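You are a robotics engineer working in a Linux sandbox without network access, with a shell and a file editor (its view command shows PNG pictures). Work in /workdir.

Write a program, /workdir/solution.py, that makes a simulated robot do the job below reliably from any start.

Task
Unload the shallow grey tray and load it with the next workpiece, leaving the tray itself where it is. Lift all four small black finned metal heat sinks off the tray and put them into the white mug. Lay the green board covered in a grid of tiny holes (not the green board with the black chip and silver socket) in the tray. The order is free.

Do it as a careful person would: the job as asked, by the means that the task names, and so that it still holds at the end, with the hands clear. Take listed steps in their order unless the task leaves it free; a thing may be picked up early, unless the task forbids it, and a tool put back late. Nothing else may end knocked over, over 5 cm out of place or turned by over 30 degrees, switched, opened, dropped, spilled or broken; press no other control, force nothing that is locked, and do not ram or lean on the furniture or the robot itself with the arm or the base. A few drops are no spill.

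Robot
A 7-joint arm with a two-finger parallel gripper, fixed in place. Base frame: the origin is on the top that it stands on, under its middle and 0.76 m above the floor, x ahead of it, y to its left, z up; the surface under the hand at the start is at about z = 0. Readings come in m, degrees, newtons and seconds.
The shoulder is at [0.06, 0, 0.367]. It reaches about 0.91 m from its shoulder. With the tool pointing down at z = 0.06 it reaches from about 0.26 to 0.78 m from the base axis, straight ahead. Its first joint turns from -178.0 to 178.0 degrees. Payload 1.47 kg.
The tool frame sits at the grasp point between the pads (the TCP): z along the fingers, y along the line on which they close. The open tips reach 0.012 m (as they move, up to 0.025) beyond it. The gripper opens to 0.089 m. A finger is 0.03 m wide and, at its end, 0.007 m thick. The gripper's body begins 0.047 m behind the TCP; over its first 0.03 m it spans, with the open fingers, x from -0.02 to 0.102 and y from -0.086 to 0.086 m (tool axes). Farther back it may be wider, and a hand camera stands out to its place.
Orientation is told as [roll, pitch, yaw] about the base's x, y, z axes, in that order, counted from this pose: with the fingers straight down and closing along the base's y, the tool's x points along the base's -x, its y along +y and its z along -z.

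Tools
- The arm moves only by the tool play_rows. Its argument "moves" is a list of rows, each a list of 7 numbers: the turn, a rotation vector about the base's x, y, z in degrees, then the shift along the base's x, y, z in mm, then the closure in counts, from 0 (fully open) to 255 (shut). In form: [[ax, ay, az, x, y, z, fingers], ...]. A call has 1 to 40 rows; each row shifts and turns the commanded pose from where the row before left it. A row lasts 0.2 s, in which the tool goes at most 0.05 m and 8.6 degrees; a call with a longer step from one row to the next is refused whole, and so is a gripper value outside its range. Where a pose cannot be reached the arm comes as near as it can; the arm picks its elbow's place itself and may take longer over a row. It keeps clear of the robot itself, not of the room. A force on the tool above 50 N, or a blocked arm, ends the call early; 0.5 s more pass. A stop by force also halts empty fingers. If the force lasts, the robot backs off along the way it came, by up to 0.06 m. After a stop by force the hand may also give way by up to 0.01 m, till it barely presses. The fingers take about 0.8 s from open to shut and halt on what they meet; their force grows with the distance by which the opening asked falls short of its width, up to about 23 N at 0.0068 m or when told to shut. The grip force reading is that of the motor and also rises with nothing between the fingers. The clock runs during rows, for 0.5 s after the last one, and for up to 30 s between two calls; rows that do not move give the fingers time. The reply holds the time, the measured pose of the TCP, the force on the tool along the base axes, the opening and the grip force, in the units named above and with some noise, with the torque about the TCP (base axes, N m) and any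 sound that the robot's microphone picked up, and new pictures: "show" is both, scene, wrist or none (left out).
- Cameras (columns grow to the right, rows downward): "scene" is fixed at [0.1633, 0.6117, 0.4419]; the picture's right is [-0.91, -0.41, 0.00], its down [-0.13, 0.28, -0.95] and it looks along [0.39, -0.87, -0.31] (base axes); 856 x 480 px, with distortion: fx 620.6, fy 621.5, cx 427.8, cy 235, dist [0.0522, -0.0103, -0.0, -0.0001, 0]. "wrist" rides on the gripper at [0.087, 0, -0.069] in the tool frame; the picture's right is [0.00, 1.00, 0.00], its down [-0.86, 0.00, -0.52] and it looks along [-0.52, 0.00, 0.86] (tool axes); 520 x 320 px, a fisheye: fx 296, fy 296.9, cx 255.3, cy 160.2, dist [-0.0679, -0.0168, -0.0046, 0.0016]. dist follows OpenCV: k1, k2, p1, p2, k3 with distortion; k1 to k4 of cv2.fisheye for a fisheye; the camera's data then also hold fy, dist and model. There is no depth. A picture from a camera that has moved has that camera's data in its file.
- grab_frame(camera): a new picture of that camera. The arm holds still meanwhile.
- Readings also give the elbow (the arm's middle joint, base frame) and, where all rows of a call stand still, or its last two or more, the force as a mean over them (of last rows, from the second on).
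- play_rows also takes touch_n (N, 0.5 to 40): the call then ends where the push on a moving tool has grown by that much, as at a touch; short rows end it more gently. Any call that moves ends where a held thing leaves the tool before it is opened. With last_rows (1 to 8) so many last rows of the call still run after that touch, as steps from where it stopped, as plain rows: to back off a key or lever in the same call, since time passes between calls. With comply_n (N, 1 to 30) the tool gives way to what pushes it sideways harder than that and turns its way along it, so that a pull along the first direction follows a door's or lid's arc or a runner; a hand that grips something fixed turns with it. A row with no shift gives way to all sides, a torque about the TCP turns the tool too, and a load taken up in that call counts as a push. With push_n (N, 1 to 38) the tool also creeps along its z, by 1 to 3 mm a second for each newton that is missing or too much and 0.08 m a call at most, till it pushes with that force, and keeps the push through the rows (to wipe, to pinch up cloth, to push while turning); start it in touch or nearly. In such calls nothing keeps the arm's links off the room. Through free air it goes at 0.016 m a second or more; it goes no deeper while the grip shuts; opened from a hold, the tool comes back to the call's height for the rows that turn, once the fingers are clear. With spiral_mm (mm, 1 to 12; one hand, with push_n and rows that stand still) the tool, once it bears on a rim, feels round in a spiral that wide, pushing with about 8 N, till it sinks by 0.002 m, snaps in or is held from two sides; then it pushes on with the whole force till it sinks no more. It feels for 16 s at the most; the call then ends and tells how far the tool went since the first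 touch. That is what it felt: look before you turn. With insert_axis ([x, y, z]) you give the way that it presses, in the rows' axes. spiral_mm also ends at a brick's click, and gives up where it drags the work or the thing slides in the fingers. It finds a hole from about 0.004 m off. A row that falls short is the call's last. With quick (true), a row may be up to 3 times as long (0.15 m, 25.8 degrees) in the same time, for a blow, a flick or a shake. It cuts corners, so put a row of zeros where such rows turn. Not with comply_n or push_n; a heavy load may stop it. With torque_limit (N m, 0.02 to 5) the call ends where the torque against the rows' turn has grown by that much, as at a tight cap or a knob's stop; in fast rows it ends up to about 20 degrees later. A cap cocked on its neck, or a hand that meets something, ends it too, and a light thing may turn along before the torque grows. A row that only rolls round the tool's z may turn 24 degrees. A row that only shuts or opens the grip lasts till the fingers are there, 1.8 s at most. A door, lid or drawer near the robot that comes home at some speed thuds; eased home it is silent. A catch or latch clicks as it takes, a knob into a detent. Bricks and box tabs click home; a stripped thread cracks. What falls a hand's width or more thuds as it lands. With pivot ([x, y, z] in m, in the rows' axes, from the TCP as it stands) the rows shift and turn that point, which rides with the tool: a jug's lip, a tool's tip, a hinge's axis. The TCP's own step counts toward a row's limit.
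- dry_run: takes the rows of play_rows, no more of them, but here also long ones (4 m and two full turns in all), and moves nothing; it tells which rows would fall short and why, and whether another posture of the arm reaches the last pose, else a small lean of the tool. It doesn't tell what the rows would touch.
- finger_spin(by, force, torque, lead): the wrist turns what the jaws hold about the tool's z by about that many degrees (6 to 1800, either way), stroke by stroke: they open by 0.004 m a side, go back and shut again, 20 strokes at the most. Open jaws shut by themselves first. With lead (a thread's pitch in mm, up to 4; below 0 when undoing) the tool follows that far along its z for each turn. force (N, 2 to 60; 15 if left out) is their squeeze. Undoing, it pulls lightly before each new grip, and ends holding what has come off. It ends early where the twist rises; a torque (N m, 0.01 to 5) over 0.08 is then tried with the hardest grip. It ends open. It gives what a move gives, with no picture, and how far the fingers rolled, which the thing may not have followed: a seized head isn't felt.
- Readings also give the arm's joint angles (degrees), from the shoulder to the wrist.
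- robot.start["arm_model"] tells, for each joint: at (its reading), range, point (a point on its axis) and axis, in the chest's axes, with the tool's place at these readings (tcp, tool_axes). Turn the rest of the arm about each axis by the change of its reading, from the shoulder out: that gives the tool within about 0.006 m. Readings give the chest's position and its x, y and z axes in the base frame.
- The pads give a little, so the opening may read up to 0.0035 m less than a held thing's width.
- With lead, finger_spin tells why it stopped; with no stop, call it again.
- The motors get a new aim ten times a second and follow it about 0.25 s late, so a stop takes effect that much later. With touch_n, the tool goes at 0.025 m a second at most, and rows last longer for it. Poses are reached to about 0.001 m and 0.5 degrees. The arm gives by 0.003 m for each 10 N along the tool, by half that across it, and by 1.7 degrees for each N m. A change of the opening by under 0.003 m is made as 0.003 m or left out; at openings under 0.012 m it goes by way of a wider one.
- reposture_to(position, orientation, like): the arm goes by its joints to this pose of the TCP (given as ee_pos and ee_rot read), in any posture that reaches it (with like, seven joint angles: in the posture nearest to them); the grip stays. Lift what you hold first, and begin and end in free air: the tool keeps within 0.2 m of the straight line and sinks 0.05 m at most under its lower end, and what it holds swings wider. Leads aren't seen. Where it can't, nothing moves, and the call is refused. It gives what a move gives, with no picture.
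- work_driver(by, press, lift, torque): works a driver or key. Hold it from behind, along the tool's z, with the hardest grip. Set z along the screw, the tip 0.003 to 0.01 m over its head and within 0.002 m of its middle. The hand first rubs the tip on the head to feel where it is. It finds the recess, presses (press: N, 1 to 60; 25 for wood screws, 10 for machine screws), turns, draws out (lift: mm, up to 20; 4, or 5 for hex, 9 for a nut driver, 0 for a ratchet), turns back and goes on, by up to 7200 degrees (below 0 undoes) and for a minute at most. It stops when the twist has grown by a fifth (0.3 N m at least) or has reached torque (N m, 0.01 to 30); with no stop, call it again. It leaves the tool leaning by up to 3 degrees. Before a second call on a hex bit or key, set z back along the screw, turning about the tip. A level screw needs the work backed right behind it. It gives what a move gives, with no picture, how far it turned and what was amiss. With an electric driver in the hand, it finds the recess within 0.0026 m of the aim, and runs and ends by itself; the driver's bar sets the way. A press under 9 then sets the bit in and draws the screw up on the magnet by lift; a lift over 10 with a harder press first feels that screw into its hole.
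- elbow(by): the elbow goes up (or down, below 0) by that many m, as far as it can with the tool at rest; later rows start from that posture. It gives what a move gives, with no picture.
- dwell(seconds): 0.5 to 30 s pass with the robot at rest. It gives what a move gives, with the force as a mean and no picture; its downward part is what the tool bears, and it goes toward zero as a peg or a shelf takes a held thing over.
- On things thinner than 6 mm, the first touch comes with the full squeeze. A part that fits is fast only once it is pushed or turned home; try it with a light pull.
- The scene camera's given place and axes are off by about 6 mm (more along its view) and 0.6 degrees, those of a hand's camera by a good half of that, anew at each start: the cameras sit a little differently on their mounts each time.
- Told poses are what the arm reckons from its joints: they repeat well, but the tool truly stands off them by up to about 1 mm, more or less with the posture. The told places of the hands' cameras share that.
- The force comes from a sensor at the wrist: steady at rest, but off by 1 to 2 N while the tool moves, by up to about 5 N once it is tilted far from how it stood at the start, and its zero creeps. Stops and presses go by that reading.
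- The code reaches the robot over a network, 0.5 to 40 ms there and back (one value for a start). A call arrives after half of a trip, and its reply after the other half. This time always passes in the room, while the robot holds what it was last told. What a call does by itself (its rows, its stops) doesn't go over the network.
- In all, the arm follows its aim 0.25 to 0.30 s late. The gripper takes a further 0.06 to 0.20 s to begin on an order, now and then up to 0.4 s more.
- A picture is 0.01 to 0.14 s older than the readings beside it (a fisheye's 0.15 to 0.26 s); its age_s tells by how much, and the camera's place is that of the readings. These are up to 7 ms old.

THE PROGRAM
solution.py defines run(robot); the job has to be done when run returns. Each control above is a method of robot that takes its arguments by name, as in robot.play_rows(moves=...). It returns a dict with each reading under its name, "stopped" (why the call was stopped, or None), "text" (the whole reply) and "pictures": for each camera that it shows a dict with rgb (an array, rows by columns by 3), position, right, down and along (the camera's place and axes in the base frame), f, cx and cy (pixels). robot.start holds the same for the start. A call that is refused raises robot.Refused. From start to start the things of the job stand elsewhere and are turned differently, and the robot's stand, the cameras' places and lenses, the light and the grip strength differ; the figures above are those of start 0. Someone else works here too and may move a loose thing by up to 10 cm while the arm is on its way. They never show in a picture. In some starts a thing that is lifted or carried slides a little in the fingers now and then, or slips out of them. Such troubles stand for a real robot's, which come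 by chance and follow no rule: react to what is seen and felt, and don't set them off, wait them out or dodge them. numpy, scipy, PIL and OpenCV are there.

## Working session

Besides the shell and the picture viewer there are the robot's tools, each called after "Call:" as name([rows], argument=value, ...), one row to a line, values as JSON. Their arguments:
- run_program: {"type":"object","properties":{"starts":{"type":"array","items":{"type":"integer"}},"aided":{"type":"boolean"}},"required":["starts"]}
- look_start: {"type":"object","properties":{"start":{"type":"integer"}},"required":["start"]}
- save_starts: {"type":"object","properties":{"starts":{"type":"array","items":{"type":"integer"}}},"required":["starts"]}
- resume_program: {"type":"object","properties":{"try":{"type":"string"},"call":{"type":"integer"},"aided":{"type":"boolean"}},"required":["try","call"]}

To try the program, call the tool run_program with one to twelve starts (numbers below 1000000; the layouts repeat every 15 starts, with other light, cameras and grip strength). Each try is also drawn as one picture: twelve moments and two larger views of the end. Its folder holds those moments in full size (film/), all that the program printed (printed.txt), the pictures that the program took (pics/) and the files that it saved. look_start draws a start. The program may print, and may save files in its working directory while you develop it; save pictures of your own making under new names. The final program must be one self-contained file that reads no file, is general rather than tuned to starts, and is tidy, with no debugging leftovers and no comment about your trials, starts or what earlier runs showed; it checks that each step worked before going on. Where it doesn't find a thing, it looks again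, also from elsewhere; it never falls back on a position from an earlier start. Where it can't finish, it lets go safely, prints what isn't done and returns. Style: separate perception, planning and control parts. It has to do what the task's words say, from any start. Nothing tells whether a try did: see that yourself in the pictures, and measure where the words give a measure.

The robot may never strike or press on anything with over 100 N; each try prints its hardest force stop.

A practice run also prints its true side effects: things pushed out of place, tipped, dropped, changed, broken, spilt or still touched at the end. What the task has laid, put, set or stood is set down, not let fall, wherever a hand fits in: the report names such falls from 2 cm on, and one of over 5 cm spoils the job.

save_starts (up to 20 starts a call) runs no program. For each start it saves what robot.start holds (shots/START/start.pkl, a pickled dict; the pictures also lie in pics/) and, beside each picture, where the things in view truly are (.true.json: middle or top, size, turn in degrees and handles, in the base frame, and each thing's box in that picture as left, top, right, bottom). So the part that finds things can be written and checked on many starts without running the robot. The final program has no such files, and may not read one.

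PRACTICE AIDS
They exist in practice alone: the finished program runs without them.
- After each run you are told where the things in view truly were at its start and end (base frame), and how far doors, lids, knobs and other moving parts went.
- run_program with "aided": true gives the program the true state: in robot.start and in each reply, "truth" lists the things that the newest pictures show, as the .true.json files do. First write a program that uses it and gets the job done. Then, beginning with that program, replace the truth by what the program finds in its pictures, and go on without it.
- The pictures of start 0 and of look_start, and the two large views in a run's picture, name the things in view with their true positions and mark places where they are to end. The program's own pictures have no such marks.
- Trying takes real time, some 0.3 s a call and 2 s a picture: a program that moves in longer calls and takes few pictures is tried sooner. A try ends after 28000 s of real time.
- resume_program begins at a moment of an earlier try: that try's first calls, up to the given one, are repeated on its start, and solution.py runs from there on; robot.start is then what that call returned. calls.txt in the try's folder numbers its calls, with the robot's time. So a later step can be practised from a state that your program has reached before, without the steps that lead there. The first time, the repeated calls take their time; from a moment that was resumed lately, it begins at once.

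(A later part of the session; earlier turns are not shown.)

```bash
cd /workdir && cat src/32_plan* src/40_control*
```

```text
# ---------------------------------------------------------------------------
# Planning: views and grasps
# ---------------------------------------------------------------------------

class Bench:
    """The directions at the workplace: ahead from the shoulder to the tray, and front, across
    that towards the open room, where the scene camera stands."""

    def __init__(self, shoulder, tray, scene_camera):
        self.ahead = bearing(tray - shoulder)
        self.handed = np.sign((scene_camera - shoulder) @ heading(self.ahead + 90))
        self.front = self.ahead + 90 * self.handed

    def awkwardness(self, camera_side):
        """Least with the hand camera towards the front, where it has room; the wrist's
        range ends a little beyond that."""
        angle = self.handed * wrap(camera_side - self.ahead)
        return abs(angle - 65) / 90 + 10 * (angle > 118 or angle < -135)


def view_pose(mount, target, camera_side, distance, slant):
    """The hand's pose that aims its camera at a target, slant degrees off the vertical."""
    built_in = np.degrees(np.arccos(mount.rotation[2, 2]))
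    rotation = hand_rotation(camera_side, lean_towards(camera_side, built_in - slant))
    return Pose(target - rotation @ (mount.position + distance * mount.rotation[:, 2]), rotation)


def clearance(hand, opening, obstacles):
    """The gap between points and the room that the hand sweeps as it comes down to a pose and
    shuts, a few stray points left aside."""
    local = hand.to_local(obstacles)
    x, y, z = local[:, 0], np.abs(local[:, 1]), local[:, 2]
    half, tip = opening / 2, finger_reach(opening)
    parts = [(-0.015, 0.015, half + 0.007, tip),
             (-0.015, 0.015, half + 0.0135, tip - 0.010),
             (-0.018, 0.018, half + 0.035, tip - 0.046),
             (-0.040, 0.102, half + 0.050, -0.047)]
    gaps = np.min([np.max([x0 - x, x - x1, y - y1, z - z1], axis=0)
                   for x0, x1, y1, z1 in parts], axis=0)
    return np.partition(gaps, 3)[3]


def obstacle_points(tray, mug, sinks):
    """Points on the tray's rim, the mug and the given heat sinks."""
    rings = [tray.to_world(tray_ring(-margin, TRAY_RIM)) for margin in (0.0, 0.004)]
    rings += [mug.to_world(circle(MUG_RADIUS, z)) for z in np.linspace(0.015, MUG_HEIGHT, 9)]
    block = box_corners(*np.outer(SINK_HALF, np.linspace(-1, 1, 5)))
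    return np.concatenate(rings + [sink.to_world(block) for sink in sinks])


def outside_of(pose, half_size, points):
    return points[np.any(np.abs(pose.to_local(points)) > half_size, axis=1)]


@dataclass(frozen=True)
class Grasp:
    """widths bound the opening at which the fingers hold the thing; held is its pose in them."""
    pose: Pose
    opening: float
    widths: tuple
    cost: float
    held: Pose


def sink_grasps(sink, obstacles, bench, kinematics):
    """Grasps across the heat sink's upper part; those at the front of the bench come first."""
    *level_axes, upright_axis = np.argsort(np.abs(sink.rotation[2]))
    top = sink.position + SINK_HALF[upright_axis] * UP
    for axis, end, askew in product(level_axes, (90, 270), (0, -22, 22)):
        side = bearing(sink.rotation[:, axis]) + end + askew
        closing = heading(side + 90)
        mismatch = np.degrees(np.arccos(min(1.0, abs(closing @ sink.rotation[:, axis]))))
        for gap, depth, lean in product((0.007, 0.004), (0.012, 0.007), (0, -22, 22)):
            opening = 2 * (sink_extent(sink, closing) + gap)
            pose = Pose(top + (finger_reach(opening) - depth) * UP, hand_rotation(side))
            pivot = top - depth / 2 * UP
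            pose = pose.turned_about(pivot, lean_towards(side, lean))
            pose = kinematics.within_reach(pose, pivot)
            if pose is not None:
                crowding = max(0.0, 0.003 - clearance(pose, opening, obstacles)) / 0.001
                cost = (crowding + bench.awkwardness(side) + abs(lean) / 20 + mismatch / 12
                        - 60 * (gap + depth) - 5 * top @ heading(bench.front))
                widths = (0.012, 2 * sink_extent(sink, closing) + 0.002)
                yield Grasp(pose, opening, widths, cost, sink.seen_from(pose))


def board_holds(board, bench):
    """Ways to hold the board: the point to grasp in its frame, the hand's x and z, the width
    and a cost. A pin header, by choice the nearer one, is pinched a little askew, so that the
    closing pads swing the board towards the front, out from under what lies behind it. The
    board's ends do if no header is at hand."""
    normal, across = board.rotation[:, 2], board.rotation[:, 1]
    for offset, end in product((0.0, -0.014, 0.014, -0.027, 0.027), (-1, 1)):
        cost = abs(offset) / 0.015
        for x in (-HEADER_X, HEADER_X) if normal[2] > 0 else ():
            hold = np.array([x, offset, HEADER_HEIGHT])
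            lever = board.rotation @ hold
            twist = 5 * np.sign(np.cross(lever, heading(bench.front))[2])
            along = turn(-twist * normal) @ (end * across)
            farther = x * board.rotation[:, 0] @ heading(bench.ahead)
            yield hold, along, -normal, HEADER_WIDTH, cost + 40 * farther
        along = end * unit(np.cross(across, UP))
        down = end * np.cross(across, along)
        yield np.array([offset, 0.0, 0.0]), along, down, 2 * BOARD_HALF[1], cost + 8


def digging(hand, opening, board):
    """How far a fingertip would be below the board's face."""
    tips = box_corners([0.0], np.array([-1, 1]) * (opening / 2 + 0.007), [finger_reach(opening)])
    tips = board.to_local(hand.to_world(tips))
    return np.max(-tips[np.all(np.abs(tips[:, :2]) < BOARD_HALF + 0.001, axis=1), 2], initial=0.0)


def board_grasps(board, obstacles, bench, kinematics):
    """The holds that the arm reaches. The closing pads square the board up in the hand."""
    for hold, along, down, width, cost in board_holds(board, bench):
        top, opening, depth = board.to_world(hold), width + 0.012, finger_reach(width) - 0.0075
        side, lean = side_and_lean(np.array([along, np.cross(down, along), down]).T)
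        square = Pose(top, hand_rotation(side, capped(lean, 30))).backed(depth)
        outward = bearing(top - kinematics.shoulder)
        askew = wrap(board.yaw - outward, 180)
        pose = kinematics.within_reach(square, top, outward + askew * (abs(askew) < 30), 0.008)
        if pose is None or pose.rotation[:, 2] @ down < 0.72:
            continue
        crowding = max(0.0, 0.002 - clearance(pose, opening, obstacles)) / 0.001
        uneven = width * abs(pose.rotation[:, 1] @ down) / 0.004
        cost += (crowding + uneven + 1500 * digging(pose, opening, board) + bench.awkwardness(side)
                 - 10 * kinematics.slack(square))
        rotation = board.seen_from(pose).squared(np.array([0, 1, 0]), 45).rotation
        widths = (0.0012, 0.006) if width == HEADER_WIDTH else (width - 0.003, width + 0.0025)
        yield Grasp(pose, opening, widths, cost, Pose(depth * UP - rotation @ hold, rotation))


def way_out(board, obstacles, bench):
    """A short shift after which the board can go straight up past what overhangs it."""
    slides = [distance * heading(bench.front + angle)
              for distance, angle in product((0.007, 0.015, 0.03, 0.045), range(0, 360, 30))]
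    above = obstacles[:, 2] - board.position[2]

    def hits(slide, headroom):
        within = np.abs(board.shifted(slide).to_local(obstacles)[:, :2]) < BOARD_HALF + 0.002
        return np.sum(np.all(within, axis=1) & (above > 0.003) & (above < headroom))

    return 0.004 * UP + min(slides, key=lambda slide: hits(slide / 2, 0.013) + hits(slide, np.inf)
                            + 1000 * np.linalg.norm(slide - slides[0]))


def laying_pose(tray, held, bench):
    """The hand's pose that lays a board, held as given, in the middle of the tray: as flat as
    it can without leaning too far."""
    face = FACE_UP if held.rotation[2, 2] < 0.3 else FACE_DOWN
    hands = [side_and_lean(turn(UP * (tray.yaw + angle)) @ face @ held.rotation.T)
             for angle in (90, 270)]
    side, lean = min(hands, key=lambda hand: bench.awkwardness(hand[0]))
    rotation = hand_rotation(side, capped(lean, 40))
    return Pose(tray.position + (TRAY_FLOOR + BOARD_TOP) * UP - rotation @ held.position, rotation)


# ---------------------------------------------------------------------------
# Control
# ---------------------------------------------------------------------------

class Setback(Exception):
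    """A step did not work; it may be tried again."""


class Slipped(Setback):
    """What the hand held has left it."""


def hand_pose(readings):
    rotation = Rotation.from_euler("xyz", readings["ee_rot"], degrees=True).as_matrix()
    return Pose(np.array(readings["ee_pos"], float), rotation @ TOOL_DOWN)


class Arm:
    """Moves of the hand and its fingers, each checked against the readings."""

    def __init__(self, robot):
        self.robot, self.readings = robot, robot.start
        self.kinematics = Kinematics(robot.start)
        self.closure = 0
        self.held_width = None

    @property
    def pose(self):
        return hand_pose(self.readings)

    @property
    def opening(self):
        return self.readings["opening"]

    def rows_to(self, goal, step):
        """A straight way to a pose; the hand rolls the way that keeps its wrist in range."""
        here = self.pose
        (side, lean), (goal_side, goal_lean) = map(side_and_lean, (here.rotation, goal.rotation))
        roll = wrap(goal_side - side)
        sweep = wrap(bearing(goal.position) - bearing(here.position))
        wrist = self.readings["joint angles"][6] + sweep - roll
        if abs(wrist) > 185:
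            roll += 360 * np.sign(wrist)
        shift = goal.position - here.position
        count = int(max(np.linalg.norm(shift) / step,
                        (abs(roll) + np.linalg.norm(goal_lean - lean)) / 8)) + 1
        rotations = [hand_rotation(side + roll * t, lean + (goal_lean - lean) * t)
                     for t in np.linspace(0, 1, count + 1)]
        return [[*turn_vector(b @ a.T).tolist(), *(1000 * shift / count).tolist(), self.closure]
                for a, b in zip(rotations, rotations[1:])]

    def play(self, rows, **options):
        """Run rows; tells whether they were stopped."""
        for first in range(0, len(rows), 40):
            self.readings = self.robot.play_rows(moves=rows[first:first + 40], **options)
            self.check_hold()
            if self.readings["stopped"]:
                return True
        return False

    def check_hold(self):
        if self.held_width is None:
            return
        gone = "left the tool" in (self.readings["stopped"] or "")
        if gone or self.opening < 0.5 * self.held_width:
            self.held_width = None
            raise Slipped("it slipped out of the fingers")

    def move(self, goal, step=0.04):
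        """Go to a pose through free air."""
        for tolerance in (0.003, 0.008):
            if self.play(self.rows_to(goal, step)):
                raise Setback(f"the arm was stopped: {self.readings['stopped']}")
            if np.linalg.norm(goal.position - self.pose.position) < tolerance:
                return
        raise Setback("the arm can't reach the place")

    def travel(self, goal, height, step=0.04):
        """Go to a pose, keeping above a height on the way."""
        here = self.pose
        if flat_distance(here.position, goal.position) > 0.03:
            for pose in (here, goal):
                if pose.position[2] < height - 0.01:
                    self.move(Pose(at_height(pose.position, height), pose.rotation), step)
        self.move(goal, step)

    def feel(self, goal, force, step=0.004):
        """Go slowly towards a pose till something is touched; tells how much of the way is left."""
        self.play(self.rows_to(goal, step), touch_n=force)
        return float(np.linalg.norm(goal.position - self.pose.position))

    def set_opening(self, width):
        self.held_width = None
        closure = int(round(255 * (1 - width / 0.0895))) if width < FULL_OPENING else 0
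        if closure != self.closure:
            self.closure = closure
            self.play([[0, 0, 0, 0, 0, 0, closure]])

    def grip(self, least, most):
        """Shut the fingers; tells whether they hold something of such a width."""
        self.set_opening(0.0)
        if least < self.opening < most:
            self.held_width = self.opening
        return self.held_width is not None

    def rest(self):
        self.readings = self.robot.dwell(seconds=0.5)
        self.check_hold()

    def swing_elbow(self, aside):
        """Keep the elbow out to one side, where it is clear of things above the bench."""
        shoulder = self.kinematics.shoulder
        wanted = 0.125 + min(0.0, (self.pose.position - shoulder) @ aside / 2)
        swung = (np.array(self.readings["elbow"]) - shoulder) @ aside > wanted - 0.045
        if not swung and self.kinematics.slack(self.pose) > 0.1:
            joints = self.kinematics.posture(self.pose, aside, wanted)
            self.readings = self.robot.reposture_to(
                position=self.readings["ee_pos"], orientation=self.readings["ee_rot"],
                like=joints.tolist())


class Cameras:
    """Takes pictures, with the hand camera's place corrected once it has been measured."""

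    MOUNT_DOUBT = 0.004

    def __init__(self, arm):
        self.arm = arm
        self.mount = told_camera(arm.robot.start["pictures"]["wrist"]).seen_from(arm.pose)
        self.shift, self.frames = None, []

    def grab(self, name):
        return self.arm.robot.grab_frame(camera=name)["pictures"][name]

    def scene(self):
        data = self.grab("scene")
        return Picture(data, told_camera(data), self.MOUNT_DOUBT)

    def hand(self, *held_boxes):
        """A picture from the hand at rest, with the fingers and what they hold left out."""
        self.arm.rest()
        data, hand = self.grab("wrist"), self.arm.pose
        if self.shift is None and self.arm.opening > FULL_OPENING - 0.001:
            self.frames.append((data, hand))
            self.shift = camera_shift(self.frames) if len(self.frames) >= 3 else None
        camera = told_camera(data)
        picture = (Picture(data, camera, self.MOUNT_DOUBT) if self.shift is None
                   else Picture(data, camera.shifted(camera.rotation @ self.shift)))
        for corners in (*finger_boxes(self.arm.opening), *held_boxes):
            picture.hide(hand.to_world(corners))
        return picture
```

```bash
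cd /workdir && cat src/50_job*; cat dev/build.sh dev/inject.sh dev/loop.sh
```

```text
# ---------------------------------------------------------------------------
# The job
# ---------------------------------------------------------------------------

SINK_COUNT = 4
HIGH, CLEAR, LOW = 0.155, 0.115, 0.09  # TCP heights: over the mug, out of the way, over flat things
NO_POINTS = np.empty((0, 3))
HELD_SINK = box_corners((-0.017, 0.017), (-0.016, 0.016), (0.008, 0.040))
HELD_BOARD = box_corners(*np.outer(BOARD_HALF + 0.004, [-1, 1]), [-0.01, 0.01])
BENCH_SWEEP = ((0.28, 0.0), (0.05, 0.0), (0.38, 0.0), (0.25, -0.08), (-0.1, 0.0))


class Job:
    """The steps of the job: each looks, plans, moves and checks what came of it."""

    def __init__(self, robot):
        self.arm = Arm(robot)
        self.cameras = Cameras(self.arm)
        self.kinematics = self.arm.kinematics
        self.bench = self.tray = self.mug = None
        self.first_picture = self.held = self.refuge = self.laid_board = None
        self.sinks_in_mug, self.tray_empty = 0, False
        self.slips, self.misses, self.setbacks = [], [], 0

    # Looking

    def beside_tray(self, ahead, front):
        return (self.tray.position + ahead * heading(self.bench.ahead)
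                + front * heading(self.bench.front))

    def look(self, target, side, distance, slant):
        pose = view_pose(self.cameras.mount, target, side, distance, slant)
        pose = self.kinematics.within_reach(pose, target, margin=0.02)
        if pose is None:
            raise Setback("the arm can't reach a place to look from")
        if self.arm.held_width is None:
            self.arm.set_opening(FULL_OPENING)
        self.arm.travel(pose, HIGH)
        if self.bench is not None:
            self.arm.swing_elbow(heading(self.bench.front))
        return self.cameras.hand()

    def look_down(self, place, distance):
        """Look from as steeply above as can be done with the wrist well bent."""
        shoulder = self.kinematics.shoulder
        slant = np.clip(100 * (0.82 - flat_distance(place, shoulder)), 0, 28)
        return self.look(place, bearing(place - shoulder), distance, slant)

    def survey(self, picture):
        """The picture just taken and two more from places a little apart, for seeing depth."""
        pictures, first = [picture], self.arm.pose
        for angle in (self.bench.ahead + 180, self.bench.front):
            self.arm.move(first.shifted(0.04 * heading(angle)))
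            pictures.append(self.cameras.hand())
        return pictures

    def discover_tray(self):
        """Find the tray in the scene picture or by looking round, and confirm it from above."""
        shoulder, scene = self.kinematics.shoulder, self.cameras.scene()
        facing = bearing(self.arm.pose.position - shoulder)
        places = [tray.position for tray in find_trays(scene, np.zeros(3), 0.85)[:2]]
        places += [shoulder + 0.48 * heading(facing + angle) for angle in (0, 30, -30)]
        for place in places:
            place = at_height(place, 0.0)
            trays = find_trays(self.look(place, bearing(place - shoulder), 0.33, 20), place, 0.3)
            if trays:
                self.tray = trays[0]
                self.bench = Bench(shoulder, self.tray.position, scene.camera.position)
                return
        raise Setback("the tray was not found")

    def look_at_tray(self):
        """Find the tray again, looking across it; gives the picture."""
        for distance, offset in ((0.26, 0.0), (0.33, 0.0), (0.33, 0.1), (0.33, -0.1)):
            side = self.bench.ahead + wrap(self.tray.yaw + 90 - self.bench.ahead, 180)
            picture = self.look(self.beside_tray(offset, 0.0), side, distance, 23)
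            trays = find_trays(picture, self.tray.position, 0.2, self.tray)
            if trays:
                moved = flat_distance(trays[0].position, self.tray.position) > 0.03
                self.tray = trays[0].at_height(0.0)
                if not moved:
                    return picture
        raise Setback("the tray was not found again")

    def measure_camera(self):
        """Show the open fingers against different backgrounds, till the camera is measured."""
        for angle in (-45, 45, -90, 0, 90):
            if self.cameras.shift is None:
                self.look(self.beside_tray(0.08, 0.0), self.bench.ahead + angle, 0.28, 15)

    def discover_mug(self, first_view=0):
        """Find the mug roughly, in the scene picture or from places along the bench."""
        views = (None, 0.1, 0.25, -0.05)
        for offset in views[first_view:] + views[:first_view]:
            if offset is None:
                mugs = find_mugs(self.cameras.scene(), self.tray.position, 0.5)
            else:
                target = self.beside_tray(offset, -0.15)
                mugs = find_mugs(self.look(target, self.bench.front, 0.33, 35), target, 0.3)
            if mugs:
                self.mug = mugs[0].at_height(0.0)
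                return
        raise Setback("the mug was not found")

    def prepare(self):
        self.discover_tray()
        self.look_at_tray()
        self.measure_camera()
        self.discover_mug()

    # Grasping

    def untried(self, grasps):
        """The best grasp, counting against those that have missed at this place."""
        def cost(grasp):
            return grasp.cost + 2.5 * sum(
                flat_distance(miss.position, grasp.pose.position) < 0.012
                and np.trace(miss.rotation.T @ grasp.pose.rotation) > 2.5 for miss in self.misses)

        best = min(grasps, key=cost, default=None)
        if best is None:
            raise Setback("it lies out of reach")
        return best

    def give_up(self, grasp, reason):
        self.misses.append(grasp.pose)
        self.arm.set_opening(grasp.opening)
        self.arm.move(grasp.pose.backed(0.1), 0.02)
        raise Setback(reason)

    def approach(self, grasp):
        """Come down along the fingers to just short of the grasp."""
        self.arm.travel(grasp.pose.backed(0.1), HIGH)
        self.arm.set_opening(grasp.opening)
        if self.arm.feel(grasp.pose.backed(0.03), 4.0, 0.005) > 0.005:
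            self.give_up(grasp, "something is in the hand's way")

    def take(self, grasp, refuge):
        """Grasp a thing; refuge is where the hand can set it down should anything go amiss."""
        if self.arm.feel(grasp.pose, 3.0, 0.003) > 0.008 or not self.arm.grip(*grasp.widths):
            self.give_up(grasp, "the grasp missed")
        self.held, self.refuge = grasp.held, refuge

    # The heat sinks

    def search_sinks(self, picture, in_tray):
        """Search closely for heat sinks that may have fallen anywhere; gives them and the clutter
        round them. One counts if its place in the tray's picture is black within the tray or
        has grown darker, or else if it fits very well."""
        def is_sink(fit):
            place = fit.pose.position
            darker = brightness_at(self.first_picture, place) - brightness_at(picture, place)
            return darker > 0.6 or black_on(self.tray, picture, place) or fit.quality > 0.88

        centre = at_height(self.tray.position, 0.015)
        places = darkened_places(self.first_picture, picture, centre, 0.3)
        places += [sink.position for sink in in_tray] + self.slips[::-1] + [self.tray.position]
        for place, side in product(places, (self.bench.front, self.bench.ahead)):
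            place = at_height(place, 0.015)
            pictures = self.survey(self.look(place, side, 0.22, 22))
            fits = [fit for fit in loose_sink_fits(pictures, place) if is_sink(fit)
                    and flat_distance(fit.pose.position, self.mug.position) > MUG_RADIUS]
            sinks = [settled(sink, self.tray) for sink in ranked(fits, 0.55, 0.6)]
            if sinks:
                return sinks, relief(pictures, place, 0.12)
        return in_tray, NO_POINTS

    def pick_sink(self, sinks, clutter):
        """Take whichever heat sink is easiest to get at."""
        grasps = []
        for sink in sinks:
            others = [other for other in sinks if other is not sink]
            obstacles = np.r_[obstacle_points(self.tray, self.mug, others),
                              outside_of(sink, SINK_HALF + 0.004, clutter)]
            grasps += sink_grasps(sink, obstacles, self.bench, self.kinematics)
        grasp = self.untried(grasps)
        self.approach(grasp)
        sink = grasp.held.placed_in(grasp.pose)
        seen = sink_seen_again(self.cameras.hand(), sink)
        if seen is None:
            self.give_up(grasp, "the heat sink is no longer where it was seen")
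        closing = grasp.pose.rotation[:, 1]
        offset = (seen.position - sink.position) @ closing * closing
        self.take(replace(grasp, pose=grasp.pose.shifted(offset)), grasp.pose)
        self.arm.move(self.arm.pose.backed(0.04), 0.008)

    def over_mug(self, height):
        pose = Pose(at_height(self.mug.position, height), hand_rotation(self.bench.front))
        mouth = at_height(self.mug.position, MUG_HEIGHT)
        pose = self.kinematics.within_reach(pose, mouth, margin=0.005)
        if pose is None:
            raise Setback("the mug stands out of reach")
        return pose

    def aim_at_mug(self):
        """Bring the hand over the mug as it stands now."""
        for attempt in range(1, 6):
            self.arm.travel(self.over_mug(HIGH), HIGH, 0.03)
            mugs = find_mugs(self.cameras.hand(HELD_SINK), self.mug.position, 0.15)
            if not mugs:
                self.arm.move(self.arm.pose.shifted(0.12 * heading(self.bench.front)), 0.03)
                self.discover_mug(attempt)
                continue
            moved = flat_distance(mugs[0].position, self.mug.position) > 0.015
            self.mug = mugs[0].at_height(0.0)
            if not moved:
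                return
        raise Setback("the mug was not found under the hand")

    def put_sink_in_mug(self):
        """Lower the heat sink as deep as the hand fits in, and let go of it there."""
        for _ in range(3):
            self.aim_at_mug()
            self.arm.move(self.over_mug(0.14), 0.015)
            self.arm.feel(self.over_mug(0.074), 2.0)
            fit = mug_fit(self.cameras.hand(HELD_SINK), self.mug)
            inside = (self.arm.pose.position[2] < 0.103 and fit.quality > 0.35
                      and flat_distance(fit.pose.position, self.arm.pose.position) < 0.02)
            if inside:
                self.arm.set_opening(self.arm.opening + 0.0045)
                self.sinks_in_mug += 1
            self.arm.move(self.over_mug(HIGH), 0.02)
            if inside:
                return
        raise Setback("the hand did not get into the mug")

    def unload_one(self):
        """Tells whether there may be more to do."""
        picture = self.look_at_tray()
        self.first_picture = self.first_picture or picture
        sinks, clutter = sinks_on(self.tray, picture), NO_POINTS
        self.tray_empty = not sinks
        if (sinks and self.setbacks > 1) or (not sinks and self.sinks_in_mug < SINK_COUNT):
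            sinks, clutter = self.search_sinks(picture, sinks)
        if sinks:
            self.pick_sink(sinks, clutter)
            self.put_sink_in_mug()
        return bool(sinks)

    # The board

    def locate_board(self):
        """Search the bench for the board; gives its pose and close pictures of it."""
        places = self.slips[-1:] + [self.beside_tray(*offsets) for offsets in BENCH_SWEEP]
        faces = (FACE_UP, FACE_DOWN) if self.slips else (FACE_UP,)
        for place in places:
            place = at_height(place, 0.012)
            likely = find_boards(self.look_down(place, 0.3), place, 0.26, faces, 0.62)[:2]
            for spot in [at_height(board.position, 0.012) for board in likely] or [place]:
                pictures = self.survey(self.look_down(spot, 0.21))
                fits = [board_fit(pictures, board) for picture in pictures
                        for board in find_boards(picture, spot, 0.12, faces)[:2]]
                if self.slips:
                    fits += leaning_board_fits(pictures, spot)
                boards = ranked(fits, 0.68, 0.75)
                if boards:
                    return boards[0], pictures
        raise Setback("the perforated board was not found")

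    def pick_board(self):
        """Take the board, looking at it twice more on the way down."""
        board, pictures = self.locate_board()
        clutter = relief(pictures, board.position, 0.1)
        obstacles = np.r_[obstacle_points(self.tray, self.mug, []),
                          outside_of(board, np.r_[BOARD_HALF + 0.006, 0.012], clutter)]
        level = board.squared(UP, 8)
        grasp = self.untried(board_grasps(level, obstacles, self.bench, self.kinematics))
        self.arm.move(grasp.pose.backed(0.1))
        fit = board_fit([pictures[0], self.cameras.hand()], board)
        if fit.quality < 0.6:
            self.give_up(grasp, "the board is no longer where it was seen")
        board = fit.pose.squared(UP, 8)
        grasp = self.untried(board_grasps(board, obstacles, self.bench, self.kinematics))
        self.approach(grasp)
        if board_is_gone(self.cameras.hand(), board):
            self.give_up(grasp, "the board is no longer where it was seen")
        self.take(grasp, laying_pose(self.tray, grasp.held, self.bench))
        self.arm.move(self.arm.pose.shifted(way_out(board, obstacles, self.bench)), 0.004)
        self.arm.move(self.arm.pose.at_height(LOW), 0.012)

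    def aim_at_tray(self):
        """Carry the board over the tray and see where that stands now."""
        pose = laying_pose(self.tray, self.held, self.bench)
        for aside, height in ((0.0, LOW), (0.0, HIGH), (0.1, HIGH), (-0.1, HIGH)):
            view = pose.shifted(aside * heading(self.bench.ahead)).at_height(height)
            self.arm.travel(view, LOW, 0.025)
            picture = self.cameras.hand(self.held.to_world(HELD_BOARD))
            trays = (ranked([tray_fit(picture, self.tray)], 0.55, 0.3)
                     or find_trays(picture, self.tray.position, 0.12))
            if trays:
                self.tray = trays[0].at_height(0.0)
                return
        raise Setback("the tray was not found again")

    def lay_board(self):
        """Lower the board till it touches the tray's floor, and let go."""
        self.aim_at_tray()
        pose = laying_pose(self.tray, self.held, self.bench)
        self.arm.travel(pose.shifted(0.025 * UP), LOW, 0.02)
        self.arm.feel(pose.shifted(-0.008 * UP), 2.0, 0.002)
        self.arm.set_opening(self.arm.opening + 0.0095)
        self.arm.move(self.arm.pose.backed(0.1), 0.02)

    def load_board(self):
        """Tells whether there may be more to do."""
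        picture = self.look_at_tray()
        self.laid_board = board_in(self.tray, picture)
        if self.laid_board is None:
            self.pick_board()
            self.lay_board()
        return self.laid_board is None

    # Keeping at it

    def repeat(self, step, tries):
        """Run a step till it has no more to do, going on after setbacks."""
        self.slips, self.misses, self.setbacks = [], [], 0
        for _ in range(tries):
            try:
                if not step():
                    return
                self.setbacks = 0
            except (Setback, self.arm.robot.Refused) as setback:
                print(f"Setback: {setback}.")
                self.setbacks += 1
                if isinstance(setback, Slipped):
                    self.slips.append(self.arm.pose.position)
                self.get_clear()
                self.let_go()

    def get_clear(self):
        pose = self.arm.pose
        if pose.position[2] < CLEAR:
            with suppress(Setback):
                self.arm.play(self.arm.rows_to(pose.backed(CLEAR - pose.position[2]), 0.02))

    def let_go(self):
        """Set down whatever is still in the hand."""
        if self.arm.held_width is None:
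            return
        with suppress(Setback):
            self.arm.travel(self.refuge.at_height(LOW), HIGH, 0.025)
        with suppress(Setback):
            self.arm.feel(self.arm.pose.at_height(self.refuge.position[2] - 0.005), 2.0)
        self.arm.set_opening(self.arm.opening + 0.008)
        self.get_clear()

    def report(self):
        if self.sinks_in_mug < SINK_COUNT:
            print(f"Not done: only {self.sinks_in_mug} heat sinks are known to be in the mug.")
        if self.laid_board is None:
            print("Not done: the perforated board is not in the tray.")
        elif self.laid_board.rotation[2, 2] < 0:
            print("The perforated board is in the tray, but it lies face down.")


def run(robot):
    job = Job(robot)
    job.repeat(job.prepare, 3)
    if job.mug is not None:
        job.repeat(job.unload_one, 18)
    if job.tray_empty:
        job.repeat(job.load_board, 8)
    job.report()
#!/bin/bash
cd /workdir; cat src/*.py > solution.py; [ "$1" = dev ] && cat dev/tail.py >> solution.py; python -c "import ast;ast.parse(open('solution.py').read())"; wc -l solution.py
#!/bin/bash
# inject.sh "(1,3,5,7)" "(1,)" seed [sinkspan] [boardspan]
cd /workdir; sed -i "s/^_DROPS=.*/_DROPS=dict(sink=$1,board=$2); _SPAN=dict(sink=${4:-(0.03,0.40)},board=${5:-(0.03,0.48)}); _SEED=$3; _AFTER=False/" dev/tail.py; dev/build.sh dev
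#!/bin/bash
cd /workdir; dev/inject.sh "()" "()" $2 >/dev/null; echo "_CYCLES=$1" >> solution.py; cat dev/loop.py >> solution.py; echo 'def _print(*a): pass' >> solution.py;  python -c "import ast;ast.parse(open('solution.py').read())"
```

```bash
cd /workdir && cat dev/loop.py && cat dev/tail.py | head -120 && dev/loop.sh 4 7 && awk 'length>100 {print FILENAME": "FNR}' src/*.py
```

```text
# ---- drop loop ----
_pb=Job.pick_board
def _pb2(s):
    _pb(s); _ST.setdefault('lift',s.arm.pose)
Job.pick_board=_pb2
def _true_board():
    for l in _LOG[::-1]:
        for t in l['truth'] or []:
            if 'perforated' in t['name']: return t
def _run(robot):
    job=Job(robot); job.repeat(job.prepare,3); job.repeat(job.unload_one,18); job.repeat(job.load_board,3)
    rng=np.random.default_rng(int(abs(robot.start['pictures']['scene']['position'][0])*1e6)+_SEED)
    for k in range(_CYCLES):
        if job.laid_board is None or job.laid_board.rotation[2,2]<0: break
        first=[True]
        def step():
            if first:
                first.clear(); job.laid_board=None; job.slips=[job.tray.position]; job.pick_board(); job.slips=[]
                job.arm.travel(_ST['lift'],LOW,0.025); _ST['drop']=rng.uniform(0.0,0.40); _ev(f'CYCLE {k}')
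                job.lay_board(); return True
            return job.load_board()
        n=len(_LOG); job.repeat(step,5)
        T=[t for l in _LOG[n+6:] if l['tag']=='locate_board' for t in l['truth'] if 'perforated' in t['name']]
        _ev(f"RESULT {k} landed {T[0]['centre'] if T else None} tilt {T[0].get('tilt') if T else None} -> {_fmt(job.laid_board)} pictures {n}..{len(_LOG)-1}")
        if job.laid_board is None:
            t=_true_board(); place=at_height(t['centre'],0.012); job.look_down(place,0.3); job.survey(job.look_down(place,0.21))


# ---- development recorder ----
import pickle as _pk, traceback as _tb
_DROPS=dict(sink=(),board=()); _SPAN=dict(sink=(0.03,0.40),board=(0.03,0.48)); _SEED=1; _AFTER=False
_LOG=[]; _EV=[]; _ST={}
def _fmt(v):
    if isinstance(v,Pose): return f"P({v.position[0]:.4f},{v.position[1]:.4f},{v.position[2]:.4f} y{v.yaw:.0f} t{np.degrees(np.arccos(np.clip(abs(v.rotation[2,2]),0,1))):.0f})"
    if isinstance(v,Fit): return f"F({_fmt(v.pose)} q{v.quality:.2f} v{v.visible:.2f})"
    if isinstance(v,(list,tuple)): return '['+' '.join(map(_fmt,v))+']'
    if isinstance(v,np.ndarray): return str(np.round(v,4)) if v.size<8 else 'arr'
    if isinstance(v,float): return f"{v:.4f}"
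    if isinstance(v,Picture): return 'pic'
    if 'Grasp' in type(v).__name__: return f"G({_fmt(v.pose)} o{v.opening:.3f} c{v.cost:.2f})"
    return str(v)[:60]
def _ev(s): _EV.append(f"[{_ST.get('n',0)} t{_ST.get('s',{}).get('clock',0):.0f} p{len(_LOG)-1}] {s}")
class _Rec:
    def __init__(s,r): s.r=r; s.start=r.start; s.Refused=r.Refused; _ST['s']={k:v for k,v in r.start.items() if k!='pictures'}; _ST['n']=0
    def __getattr__(s,n):
        def f(**k):
            hit=False
            if n=='play_rows' and _ST.get('drop') is not None:
                rows=k['moves']
                if rows[0][6]<255: _ST['drop']=None
                else:
                    for i,row in enumerate(rows):
                        _ST['drop']-=np.linalg.norm(row[3:6])/1000
                        if _ST['drop']<0:
                            c=int(255*(1-(_ST['s']['opening']+0.012)/0.0895)); hit=True; _ST['drop']=None
                            k=dict(moves=rows[:i]+[q[:6]+[c] for q in rows[i:i+2]]+[[0]*6+[c]]*3+[[0]*6+[255]]*5); break
            r=getattr(s.r,n)(**k); _ST['n']+=1
            if hit: r=dict(r,stopped='INJECTED the held thing left the tool')
            if n=='grab_frame':
                import sys; fr=sys._getframe(); names=[]
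                while fr: names.append(fr.f_code.co_name); fr=fr.f_back
                tag=[x for x in names if x not in('f','grab','hand','scene','look','g','look_down')][0]
                _LOG.append(dict(tag=tag,cam=k['camera'],pic=r['pictures'][k['camera']],state=_ST['s'],truth=r.get('truth'),call=_ST['n']))
            elif 'ee_pos' in r:
                _ST['s']={a:b for a,b in r.items() if a!='pictures'}
                if r.get('stopped') or n=='reposture_to': _ev(f"{n} {(r.get('stopped') or '')[:70]} at {np.round(r['ee_pos'],3)} o={r['opening']} elbow {np.round(r['elbow'],2)}")
            return r
        return f
def _spy(owner,name):
    o=owner[name] if isinstance(owner,dict) else getattr(owner,name)
    def g(*a,**k):
        import sys; top=sys._getframe(1).f_code.co_name
        r=o(*a,**k)
        if top not in('<listcomp>','sinks_on','find_sinks','find_mugs','find_boards','find_trays','board_in'): _ev(f"{name} -> {_fmt(r)}"+(f" o={a[0].opening}" if name=='grip' else ''))
        return r
    if isinstance(owner,dict): owner[name]=g
    else: setattr(owner,name,g)
for _n in 'tray_fit sink_seen_again sinks_on find_trays find_mugs darkened_places loose_sink_fits find_boards board_in mug_fit board_fit camera_shift way_out'.split(): _spy(globals(),_n)
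for _c,_n in ((Job,'untried'),(Job,'search_sinks'),(Job,'locate_board'),(Arm,'feel'),(Arm,'grip')): _spy(_c,_n)
_grip=Arm.grip
def _grip2(s,a,b):
    ok=_grip(s,a,b); kind='sink' if 0.01<a<0.04 else 'board'; _ST[kind]=_ST.get(kind,0)+ok
    rng=_ST.setdefault('rng',np.random.default_rng(int(abs(s.robot.start['pictures']['scene']['position'][0])*1e6)+_SEED))
    if ok and _ST[kind] in _DROPS[kind]: _ST['drop']=rng.uniform(*_SPAN[kind])
    return ok
Arm.grip=_grip2
_rep=Job.report
def _rep2(s):
    _rep(s)
    if _AFTER and s.bench:
        s.look_down(s.tray.position+0.35*heading(s.bench.ahead)-0.05*heading(s.bench.front),0.3)
Job.report=_rep2
_print=print
def print(*a): _ev('PRINT '+' '.join(map(str,a))); _print(*a)
_run=run
def run(robot):
    try: _run(_Rec(robot))
    except Exception: _ev(_tb.format_exc()); raise
    finally:
        _ev('END'); _pk.dump(_LOG,open('log.pkl','wb')); open('events.txt','w').write('\n'.join(_EV)+'\n')
```

Call:
run_program(starts=[210,203,202,205,206,225], aided=true)

```text
start 210: the program ran to its end; ended at 1359 s after 835 calls; force stops 0; side effects: none; picture: runs/022_start210/film.png
truly, at the start (base frame, m): heat sink middle [0.43, 0.043, 0.012], turned 180.0 degrees; mug middle [0.546, -0.269, 0.048], turned -30.0 degrees; heat sink middle [0.43, 0.008, 0.012], turned 180.0 degrees; heat sink middle [0.43, -0.028, 0.012], turned 180.0 degrees; heat sink middle [0.438, -0.069, 0.012], turned 176.0 degrees; perforated prototyping board middle [0.797, -0.02, 0.013], turned -171.0 degrees; grey battery tray top [0.43, -0.01, 0.003], turned -90.0 degrees; notebook middle [0.44, -0.35, 0.565], turned -176.0 degrees; laptop lid middle [0.293, -0.397, 0.138], turned to 106.0 degrees (shut 0.0, open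 125.0); torch middle [0.2, -0.32, 0.58], turned -170.0 degrees; black laptop middle [0.301, -0.242, 0.011], turned -134.0 degrees; enter key middle [0.18, -0.247, 0.022], slid to -0.0 (shut 0.0, open 0.002); battery holder bag middle [0.526, -0.125, 0.008], turned 13.0 degrees; grey battery tray middle [0.43, -0.01, 0.006], turned -90.0 degrees; laptop power button middle [0.164, -0.33, 0.022], slid to -0.0 (shut 0.0, open 0.002); charger barrel plug middle [0.517, -0.333, 0.005], turned 178.0 degrees
truly, at the end (base frame, m): mug middle [0.546, -0.269, 0.048], turned -30.0 degrees; perforated prototyping board middle [0.692, 0.007, 0.014], turned -174.0 degrees; grey battery tray top [0.433, -0.01, 0.003], turned -90.0 degrees; blue case latch middle [0.635, 0.051, 0.036], turned to 24.0 degrees (shut 0.0, open 168.0); push button bag middle [0.671, 0.023, 0.006], turned -69.0 degrees; green controller board middle [0.753, 0.05, 0.006], turned -176.0 degrees; tilt sensor bag middle [0.659, -0.004, 0.003], turned 86.0 degrees; clear parts case middle [0.633, -0.014, 0.019], turned -173.0 degrees; light sensor bag middle [0.701, -0.037, 0.003], turned 7.0 degrees; buzzer bag middle [0.606, 0.011, 0.006], turned -87.0 degrees; lilac locker card middle [0.779, -0.033, 0.0], turned 91.0 degrees; pink foam pad middle [0.797, -0.019, 0.004], turned -172.0 degrees; micro servo bag middle [0.687, -0.103, 0.032], turned -91.0 degrees; white mini breadboard middle [0.593, -0.043, 0.006], turned -177.0 degrees; jumper wire bag middle [0.656, -0.098, 0.023], turned -173.0 degrees; brown box flap middle [0.866, 0.04, 0.013], turned to -0.0 degrees (shut 0.0, open 150.0)
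truly, parts that move: laptop lid turns from 0 (shut) to 125 (open) degrees: 106 at the start, 106 to 106 on the way, 106 at the end; enter key slides from 0 (shut) to 2 (open) mm: -0 at the start, -0 to -0 on the way, -0 at the end; laptop power button slides from 0 (shut) to 2 (open) mm: -0 at the start, -0 to -0 on the way, -0 at the end; blue case latch turns from 0 (shut) to 168 (open) degrees: 24 at the start, 24 to 24 on the way, 24 at the end; parts case lid turns from 0 (shut) to 194 (open) degrees: 191.4 at the start, 191.4 to 191.4 on the way, 191.4 at the end; brown box flap turns from 0 (shut) to 150 (open) degrees: -0 at the start, -0 to -0 on the way, -0 at the end

start 203: the program ran to its end; ended at 729 s after 465 calls; force stops 0; side effects: none; picture: runs/022_start203/film.png
truly, at the start (base frame, m): heat sink middle [0.53, 0.043, 0.012], turned 180.0 degrees; mug middle [0.645, -0.269, 0.048], turned -30.0 degrees; heat sink middle [0.53, 0.008, 0.012], turned 180.0 degrees; heat sink middle [0.53, -0.028, 0.012], turned 180.0 degrees; heat sink middle [0.53, -0.063, 0.012], turned 180.0 degrees; perforated prototyping board middle [0.897, -0.021, 0.013], turned -172.0 degrees; grey battery tray top [0.53, -0.01, 0.003], turned -90.0 degrees; laptop lid middle [0.393, -0.397, 0.138], turned to 106.0 degrees (shut 0.0, open 125.0); enter key middle [0.279, -0.247, 0.022], slid to -0.0 (shut 0.0, open 0.002); black laptop middle [0.401, -0.242, 0.011], turned -134.0 degrees; laptop power button middle [0.264, -0.33, 0.022], slid to -0.0 (shut 0.0, open 0.002); transistor bag middle [0.15, -0.207, 0.005]; laptop charger mains plug middle [0.17, -0.453, 0.1], turned 180.0 degrees; board power switch middle [0.057, -0.241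, 0.022], slid to 0.0 (shut 0.0, open 0.012); red usb stick middle [0.184, -0.366, 0.004], turned -165.0 degrees
truly, at the end (base frame, m): mug middle [0.645, -0.269, 0.048], turned -30.0 degrees; heat sink middle [0.628, -0.26, 0.063], turned 179.0 degrees; perforated prototyping board middle [0.537, -0.007, 0.011], turned 1.0 degrees; grey battery tray top [0.538, -0.008, 0.003], turned -89.0 degrees; grey battery tray middle [0.538, -0.008, 0.006], turned -89.0 degrees; white mini breadboard middle [0.691, -0.046, 0.006], turned -177.0 degrees; battery holder bag middle [0.628, -0.126, 0.008], turned 11.0 degrees; buzzer bag middle [0.702, 0.012, 0.006], turned -88.0 degrees; blue case latch middle [0.733, 0.05, 0.036], turned to 24.0 degrees (shut 0.0, open 168.0); clear parts case middle [0.731, -0.015, 0.019], turned -173.0 degrees; tilt sensor bag middle [0.757, -0.004, 0.004], turned 84.0 degrees; jumper wire bag middle [0.755, -0.099, 0.023], turned -173.0 degrees; push button bag middle [0.781, 0.025, 0.006], turned -70.0 degrees; usb lead bag middle [0.761, -0.128, 0.027], turned -172.0 degrees; parts case lid middle [0.756, -0.131, 0.015], turned to 191.4 degrees (shut 0.0, open 194.0); micro servo bag middle [0.786, -0.104, 0.032], turned -91.0 degrees
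truly, parts that move: laptop lid turns from 0 (shut) to 125 (open) degrees: 106 at the start, 106 to 106 on the way, 106 at the end; enter key slides from 0 (shut) to 2 (open) mm: -0 at the start, -0 to -0 on the way, -0 at the end; laptop power button slides from 0 (shut) to 2 (open) mm: -0 at the start, -0 to -0 on the way, -0 at the end; board power switch slides from 0 (shut) to 12 (open) mm: 0 at the start, 0 to 0 on the way, 0 at the end; blue case latch turns from 0 (shut) to 168 (open) degrees: 24 at the start, 24 to 24 on the way, 24 at the end; parts case lid turns from 0 (shut) to 194 (open) degrees: 191.4 at the start, 191.4 to 191.4 on the way, 191.4 at the end; brown box flap turns from 0 (shut) to 150 (open) degrees: -0 at the start, -0 to -0 on the way, -0 at the end

start 202: the program ran to its end; ended at 667 s after 427 calls; force stops 0; side effects: none; picture: runs/022_start202/film.png
truly, at the start (base frame, m): heat sink middle [0.309, 0.37, 0.012], turned -135.0 degrees; mug middle [0.611, 0.231, 0.048], turned 15.0 degrees; heat sink middle [0.334, 0.345, 0.012], turned -135.0 degrees; heat sink middle [0.359, 0.32, 0.012], turned -135.0 degrees; heat sink middle [0.384, 0.295, 0.012], turned -135.0 degrees; perforated prototyping board middle [0.613, 0.585, 0.013], turned -126.0 degrees; grey battery tray top [0.346, 0.332, 0.003], turned -45.0 degrees; lamp head middle [0.816, 0.354, 0.336], turned to -0.0 degrees (shut 0.0, open 50.0); laptop lid middle [0.523, -0.038, 0.138], turned to 106.0 degrees (shut 0.0, open 125.0); battery holder bag middle [0.496, 0.319, 0.008], turned 58.0 degrees; 220 ohm resistor bag middle [0.605, 0.322, 0.02], turned -86.0 degrees; usb lead bag middle [0.593, 0.414, 0.027], turned -128.0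 degrees; 1 kilohm resistor bag middle [0.618, 0.332, 0.017], turned -45.0 degrees; grey battery tray middle [0.346, 0.332, 0.006], turned -45.0 degrees; jumper wire bag middle [0.568, 0.43, 0.023], turned -128.0 degrees; white mini breadboard middle [0.484, 0.425, 0.006], turned -131.0 degrees
truly, at the end (base frame, m): mug middle [0.611, 0.231, 0.048], turned 15.0 degrees; heat sink middle [0.592, 0.226, 0.063], turned -130.0 degrees; perforated prototyping board middle [0.344, 0.332, 0.011], turned -132.0 degrees; grey battery tray top [0.345, 0.334, 0.003], turned -42.0 degrees; grey battery tray middle [0.345, 0.334, 0.006], turned -42.0 degrees; battery holder bag middle [0.496, 0.319, 0.008], turned 58.0 degrees; buzzer bag middle [0.451, 0.458, 0.006], turned -49.0 degrees; white mini breadboard middle [0.485, 0.424, 0.006], turned -132.0 degrees; blue case latch middle [0.448, 0.52, 0.036], turned to 24.0 degrees (shut 0.0, open 168.0); clear parts case middle [0.493, 0.473, 0.019], turned -128.0 degrees; tilt sensor bag middle [0.504, 0.499, 0.004], turned 132.0 degrees; jumper wire bag middle [0.569, 0.43, 0.023], turned -128.0 degrees; usb lead bag middle [0.593, 0.413, 0.027], turned -128.0 degrees; push button bag middle [0.501, 0.537, 0.006], turned -25.0 degrees; parts case lid middle [0.592, 0.408, 0.015], turned to 191.4 degrees (shut 0.0, open 194.0); micro servo bag middle [0.594, 0.448, 0.032], turned -46.0 degrees
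truly, parts that move: lamp head turns from 0 (shut) to 50 (open) degrees: -0 at the start, -0 to -0 on the way, -0 at the end; laptop lid turns from 0 (shut) to 125 (open) degrees: 106 at the start, 106 to 106 on the way, 106 at the end; blue case latch turns from 0 (shut) to 168 (open) degrees: 24 at the start, 24 to 24 on the way, 24 at the end; parts case lid turns from 0 (shut) to 194 (open) degrees: 191.4 at the start, 191.4 to 191.4 on the way, 191.4 at the end; brown box flap turns from 0 (shut) to 150 (open) degrees: -0 at the start, -0 to -0 on the way, -0 at the end

start 205: the program ran to its end; ended at 628 s after 388 calls; force stops 0; side effects: none; picture: runs/022_start205/film.png
truly, at the start (base frame, m): heat sink middle [0.53, 0.043, 0.012], turned 180.0 degrees; mug middle [0.645, -0.269, 0.048], turned -30.0 degrees; heat sink middle [0.53, 0.008, 0.012], turned 180.0 degrees; heat sink middle [0.53, -0.028, 0.012], turned 180.0 degrees; heat sink middle [0.53, -0.063, 0.012], turned 180.0 degrees; perforated prototyping board middle [0.897, -0.021, 0.013], turned -172.0 degrees; grey battery tray top [0.53, -0.01, 0.003], turned -90.0 degrees; laptop lid middle [0.393, -0.397, 0.138], turned to 106.0 degrees (shut 0.0, open 125.0); black laptop middle [0.401, -0.242, 0.011], turned -134.0 degrees; grey battery tray middle [0.53, -0.01, 0.006], turned -90.0 degrees; enter key middle [0.279, -0.247, 0.022], slid to -0.0 (shut 0.0, open 0.002); battery holder bag middle [0.626, -0.125, 0.008], turned 13.0 degrees; laptop power button middle [0.264, -0.33, 0.022], slid to -0.0 (shut 0.0, open 0.002)
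truly, at the end (base frame, m): mug middle [0.645, -0.269, 0.048], turned -30.0 degrees; heat sink middle [0.629, -0.259, 0.063], turned 179.0 degrees; perforated prototyping board middle [0.526, -0.013, 0.011], turned 179.0 degrees; grey battery tray top [0.53, -0.011, 0.003], turned -91.0 degrees; grey battery tray middle [0.53, -0.011, 0.006], turned -91.0 degrees; battery holder bag middle [0.626, -0.125, 0.008], turned 13.0 degrees; white mini breadboard middle [0.693, -0.043, 0.006], turned -177.0 degrees; buzzer bag middle [0.699, 0.012, 0.006], turned -87.0 degrees; blue case latch middle [0.735, 0.05, 0.036], turned to 24.0 degrees (shut 0.0, open 168.0); clear parts case middle [0.733, -0.014, 0.019], turned -173.0 degrees; tilt sensor bag middle [0.757, -0.004, 0.004], turned 83.0 degrees; jumper wire bag middle [0.756, -0.098, 0.023], turned -173.0 degrees; usb lead bag middle [0.762, -0.128, 0.027], turned -173.0 degrees; parts case lid middle [0.756, -0.131, 0.015], turned to 191.4 degrees (shut 0.0, open 194.0); push button bag middle [0.784, 0.024, 0.006], turned -66.0 degrees; 220 ohm resistor bag middle [0.705, -0.2, 0.02], turned -131.0 degrees
truly, parts that move: laptop lid turns from 0 (shut) to 125 (open) degrees: 106 at the start, 106 to 106 on the way, 106 at the end; enter key slides from 0 (shut) to 2 (open) mm: -0 at the start, -0 to -0 on the way, -0 at the end; laptop power button slides from 0 (shut) to 2 (open) mm: -0 at the start, -0 to -0 on the way, -0 at the end; blue case latch turns from 0 (shut) to 168 (open) degrees: 24 at the start, 24 to 24 on the way, 24 at the end; parts case lid turns from 0 (shut) to 194 (open) degrees: 191.4 at the start, 191.4 to 191.4 on the way, 191.4 at the end; brown box flap turns from 0 (shut) to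 150 (open) degrees: -0 at the start, -0 to -0 on the way, -0 at the end

start 206: the program ran to its end; ended at 632 s after 414 calls; force stops 0; side effects: none; picture: runs/022_start206/film.png
truly, at the start (base frame, m): heat sink middle [0.309, 0.37, 0.012], turned -135.0 degrees; mug middle [0.611, 0.231, 0.048], turned 15.0 degrees; heat sink middle [0.334, 0.345, 0.012], turned -135.0 degrees; heat sink middle [0.359, 0.32, 0.012], turned -135.0 degrees; heat sink middle [0.384, 0.295, 0.012], turned -135.0 degrees; perforated prototyping board middle [0.613, 0.585, 0.013], turned -126.0 degrees; grey battery tray top [0.346, 0.332, 0.003], turned -45.0 degrees; grey battery tray middle [0.346, 0.332, 0.006], turned -45.0 degrees; battery holder bag middle [0.496, 0.319, 0.008], turned 58.0 degrees; blue case latch middle [0.448, 0.52, 0.036], turned to 24.0 degrees (shut 0.0, open 168.0); white mini breadboard middle [0.484, 0.425, 0.006], turned -131.0 degrees; buzzer bag middle [0.456, 0.472, 0.006], turned -42.0 degrees; clear parts case middle [0.493, 0.473, 0.019], turned -128.0 degrees; jumper wire bag middle [0.568, 0.43, 0.023], turned -128.0 degrees; black laptop middle [0.419, 0.077, 0.011], turned -89.0 degrees; tilt sensor bag middle [0.504, 0.499, 0.004], turned 131.0 degrees
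truly, at the end (base frame, m): mug middle [0.61, 0.231, 0.048], turned 16.0 degrees; perforated prototyping board middle [0.518, 0.474, 0.012], turned 47.0 degrees; grey battery tray top [0.338, 0.325, 0.003], turned -45.0 degrees; blue case latch middle [0.456, 0.519, 0.036], turned to 24.0 degrees (shut 0.0, open 168.0); clear parts case middle [0.499, 0.471, 0.019], turned -129.0 degrees; tilt sensor bag middle [0.511, 0.497, 0.003], turned 129.0 degrees; push button bag middle [0.51, 0.531, 0.007], turned -12.0 degrees; buzzer bag middle [0.454, 0.462, 0.006], turned -50.0 degrees; temperature sensor bag middle [0.544, 0.522, 0.006], turned 76.0 degrees; white mini breadboard middle [0.489, 0.421, 0.006], turned -127.0 degrees; light sensor bag middle [0.563, 0.502, 0.004], turned 50.0 degrees; jumper wire bag middle [0.575, 0.426, 0.023], turned -129.0 degrees; micro servo bag middle [0.601, 0.443, 0.031], turned -47.0 degrees; green controller board middle [0.537, 0.602, 0.006], turned -133.0 degrees; parts case lid middle [0.597, 0.404, 0.015], turned to 191.4 degrees (shut 0.0, open 194.0); usb lead bag middle [0.6, 0.409, 0.026], turned -129.0 degrees
truly, parts that move: blue case latch turns from 0 (shut) to 168 (open) degrees: 24 at the start, 24 to 24 on the way, 24 at the end; parts case lid turns from 0 (shut) to 194 (open) degrees: 191.4 at the start, 191.4 to 191.4 on the way, 191.4 at the end; brown box flap turns from 0 (shut) to 150 (open) degrees: -0 at the start, -0 to -0 on the way, -0 at the end

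start 225: the program ran to its end; ended at 714 s after 442 calls; force stops 0; side effects: none; picture: runs/022_start225/film.png
truly, at the start (base frame, m): heat sink middle [0.43, 0.043, 0.012], turned 180.0 degrees; mug middle [0.546, -0.269, 0.048], turned -30.0 degrees; heat sink middle [0.43, 0.008, 0.012], turned 180.0 degrees; heat sink middle [0.43, -0.028, 0.012], turned 180.0 degrees; heat sink middle [0.438, -0.069, 0.012], turned 176.0 degrees; perforated prototyping board middle [0.797, -0.02, 0.013], turned -171.0 degrees; grey battery tray top [0.43, -0.01, 0.003], turned -90.0 degrees; micro servo bag middle [0.687, -0.103, 0.032], turned -91.0 degrees; jumper wire bag middle [0.656, -0.098, 0.023], turned -173.0 degrees; usb lead bag middle [0.662, -0.127, 0.027], turned -173.0 degrees; blue case latch middle [0.635, 0.051, 0.036], turned to 24.0 degrees (shut 0.0, open 168.0); clear parts case middle [0.633, -0.014, 0.019], turned -173.0 degrees; parts case lid middle [0.656, -0.13, 0.015], turned to 191.4 degrees (shut 0.0, open 194.0); light sensor bag middle [0.7, -0.035, 0.004], turned 6.0 degrees; temperature sensor bag middle [0.701, -0.008, 0.006], turned 32.0 degrees; tilt sensor bag middle [0.659, -0.004, 0.004], turned 86.0 degrees
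truly, at the end (base frame, m): mug middle [0.545, -0.269, 0.048], turned -30.0 degrees; perforated prototyping board middle [0.752, -0.02, 0.015], turned -178.0 degrees; grey battery tray top [0.428, -0.011, 0.003], turned -91.0 degrees; green controller board middle [0.753, 0.05, 0.006], turned -176.0 degrees; temperature sensor bag middle [0.689, 0.001, 0.005], turned 21.0 degrees; light sensor bag middle [0.698, -0.031, 0.004], turned 11.0 degrees; lilac locker card middle [0.782, -0.034, 0.0], turned 91.0 degrees; pink foam pad middle [0.806, -0.02, 0.004], turned -180.0 degrees; push button bag middle [0.665, 0.024, 0.006], turned -70.0 degrees; blue case latch middle [0.63, 0.051, 0.036], turned to 24.0 degrees (shut 0.0, open 168.0); tilt sensor bag middle [0.655, -0.004, 0.004], turned 86.0 degrees; clear parts case middle [0.628, -0.014, 0.019], turned -173.0 degrees; micro servo bag middle [0.684, -0.103, 0.032], turned -91.0 degrees; brown box flap middle [0.867, 0.04, 0.013], turned to -0.0 degrees (shut 0.0, open 150.0); brown board box middle [0.867, -0.013, 0.013], turned -180.0 degrees; jumper wire bag middle [0.653, -0.098, 0.023], turned -173.0 degrees
truly, parts that move: blue case latch turns from 0 (shut) to 168 (open) degrees: 24 at the start, 24 to 24 on the way, 24 at the end; parts case lid turns from 0 (shut) to 194 (open) degrees: 191.4 at the start, 191.4 to 191.4 on the way, 191.4 at the end; brown box flap turns from 0 (shut) to 150 (open) degrees: -0 at the start, -0 to -0 on the way, -0 at the end
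```

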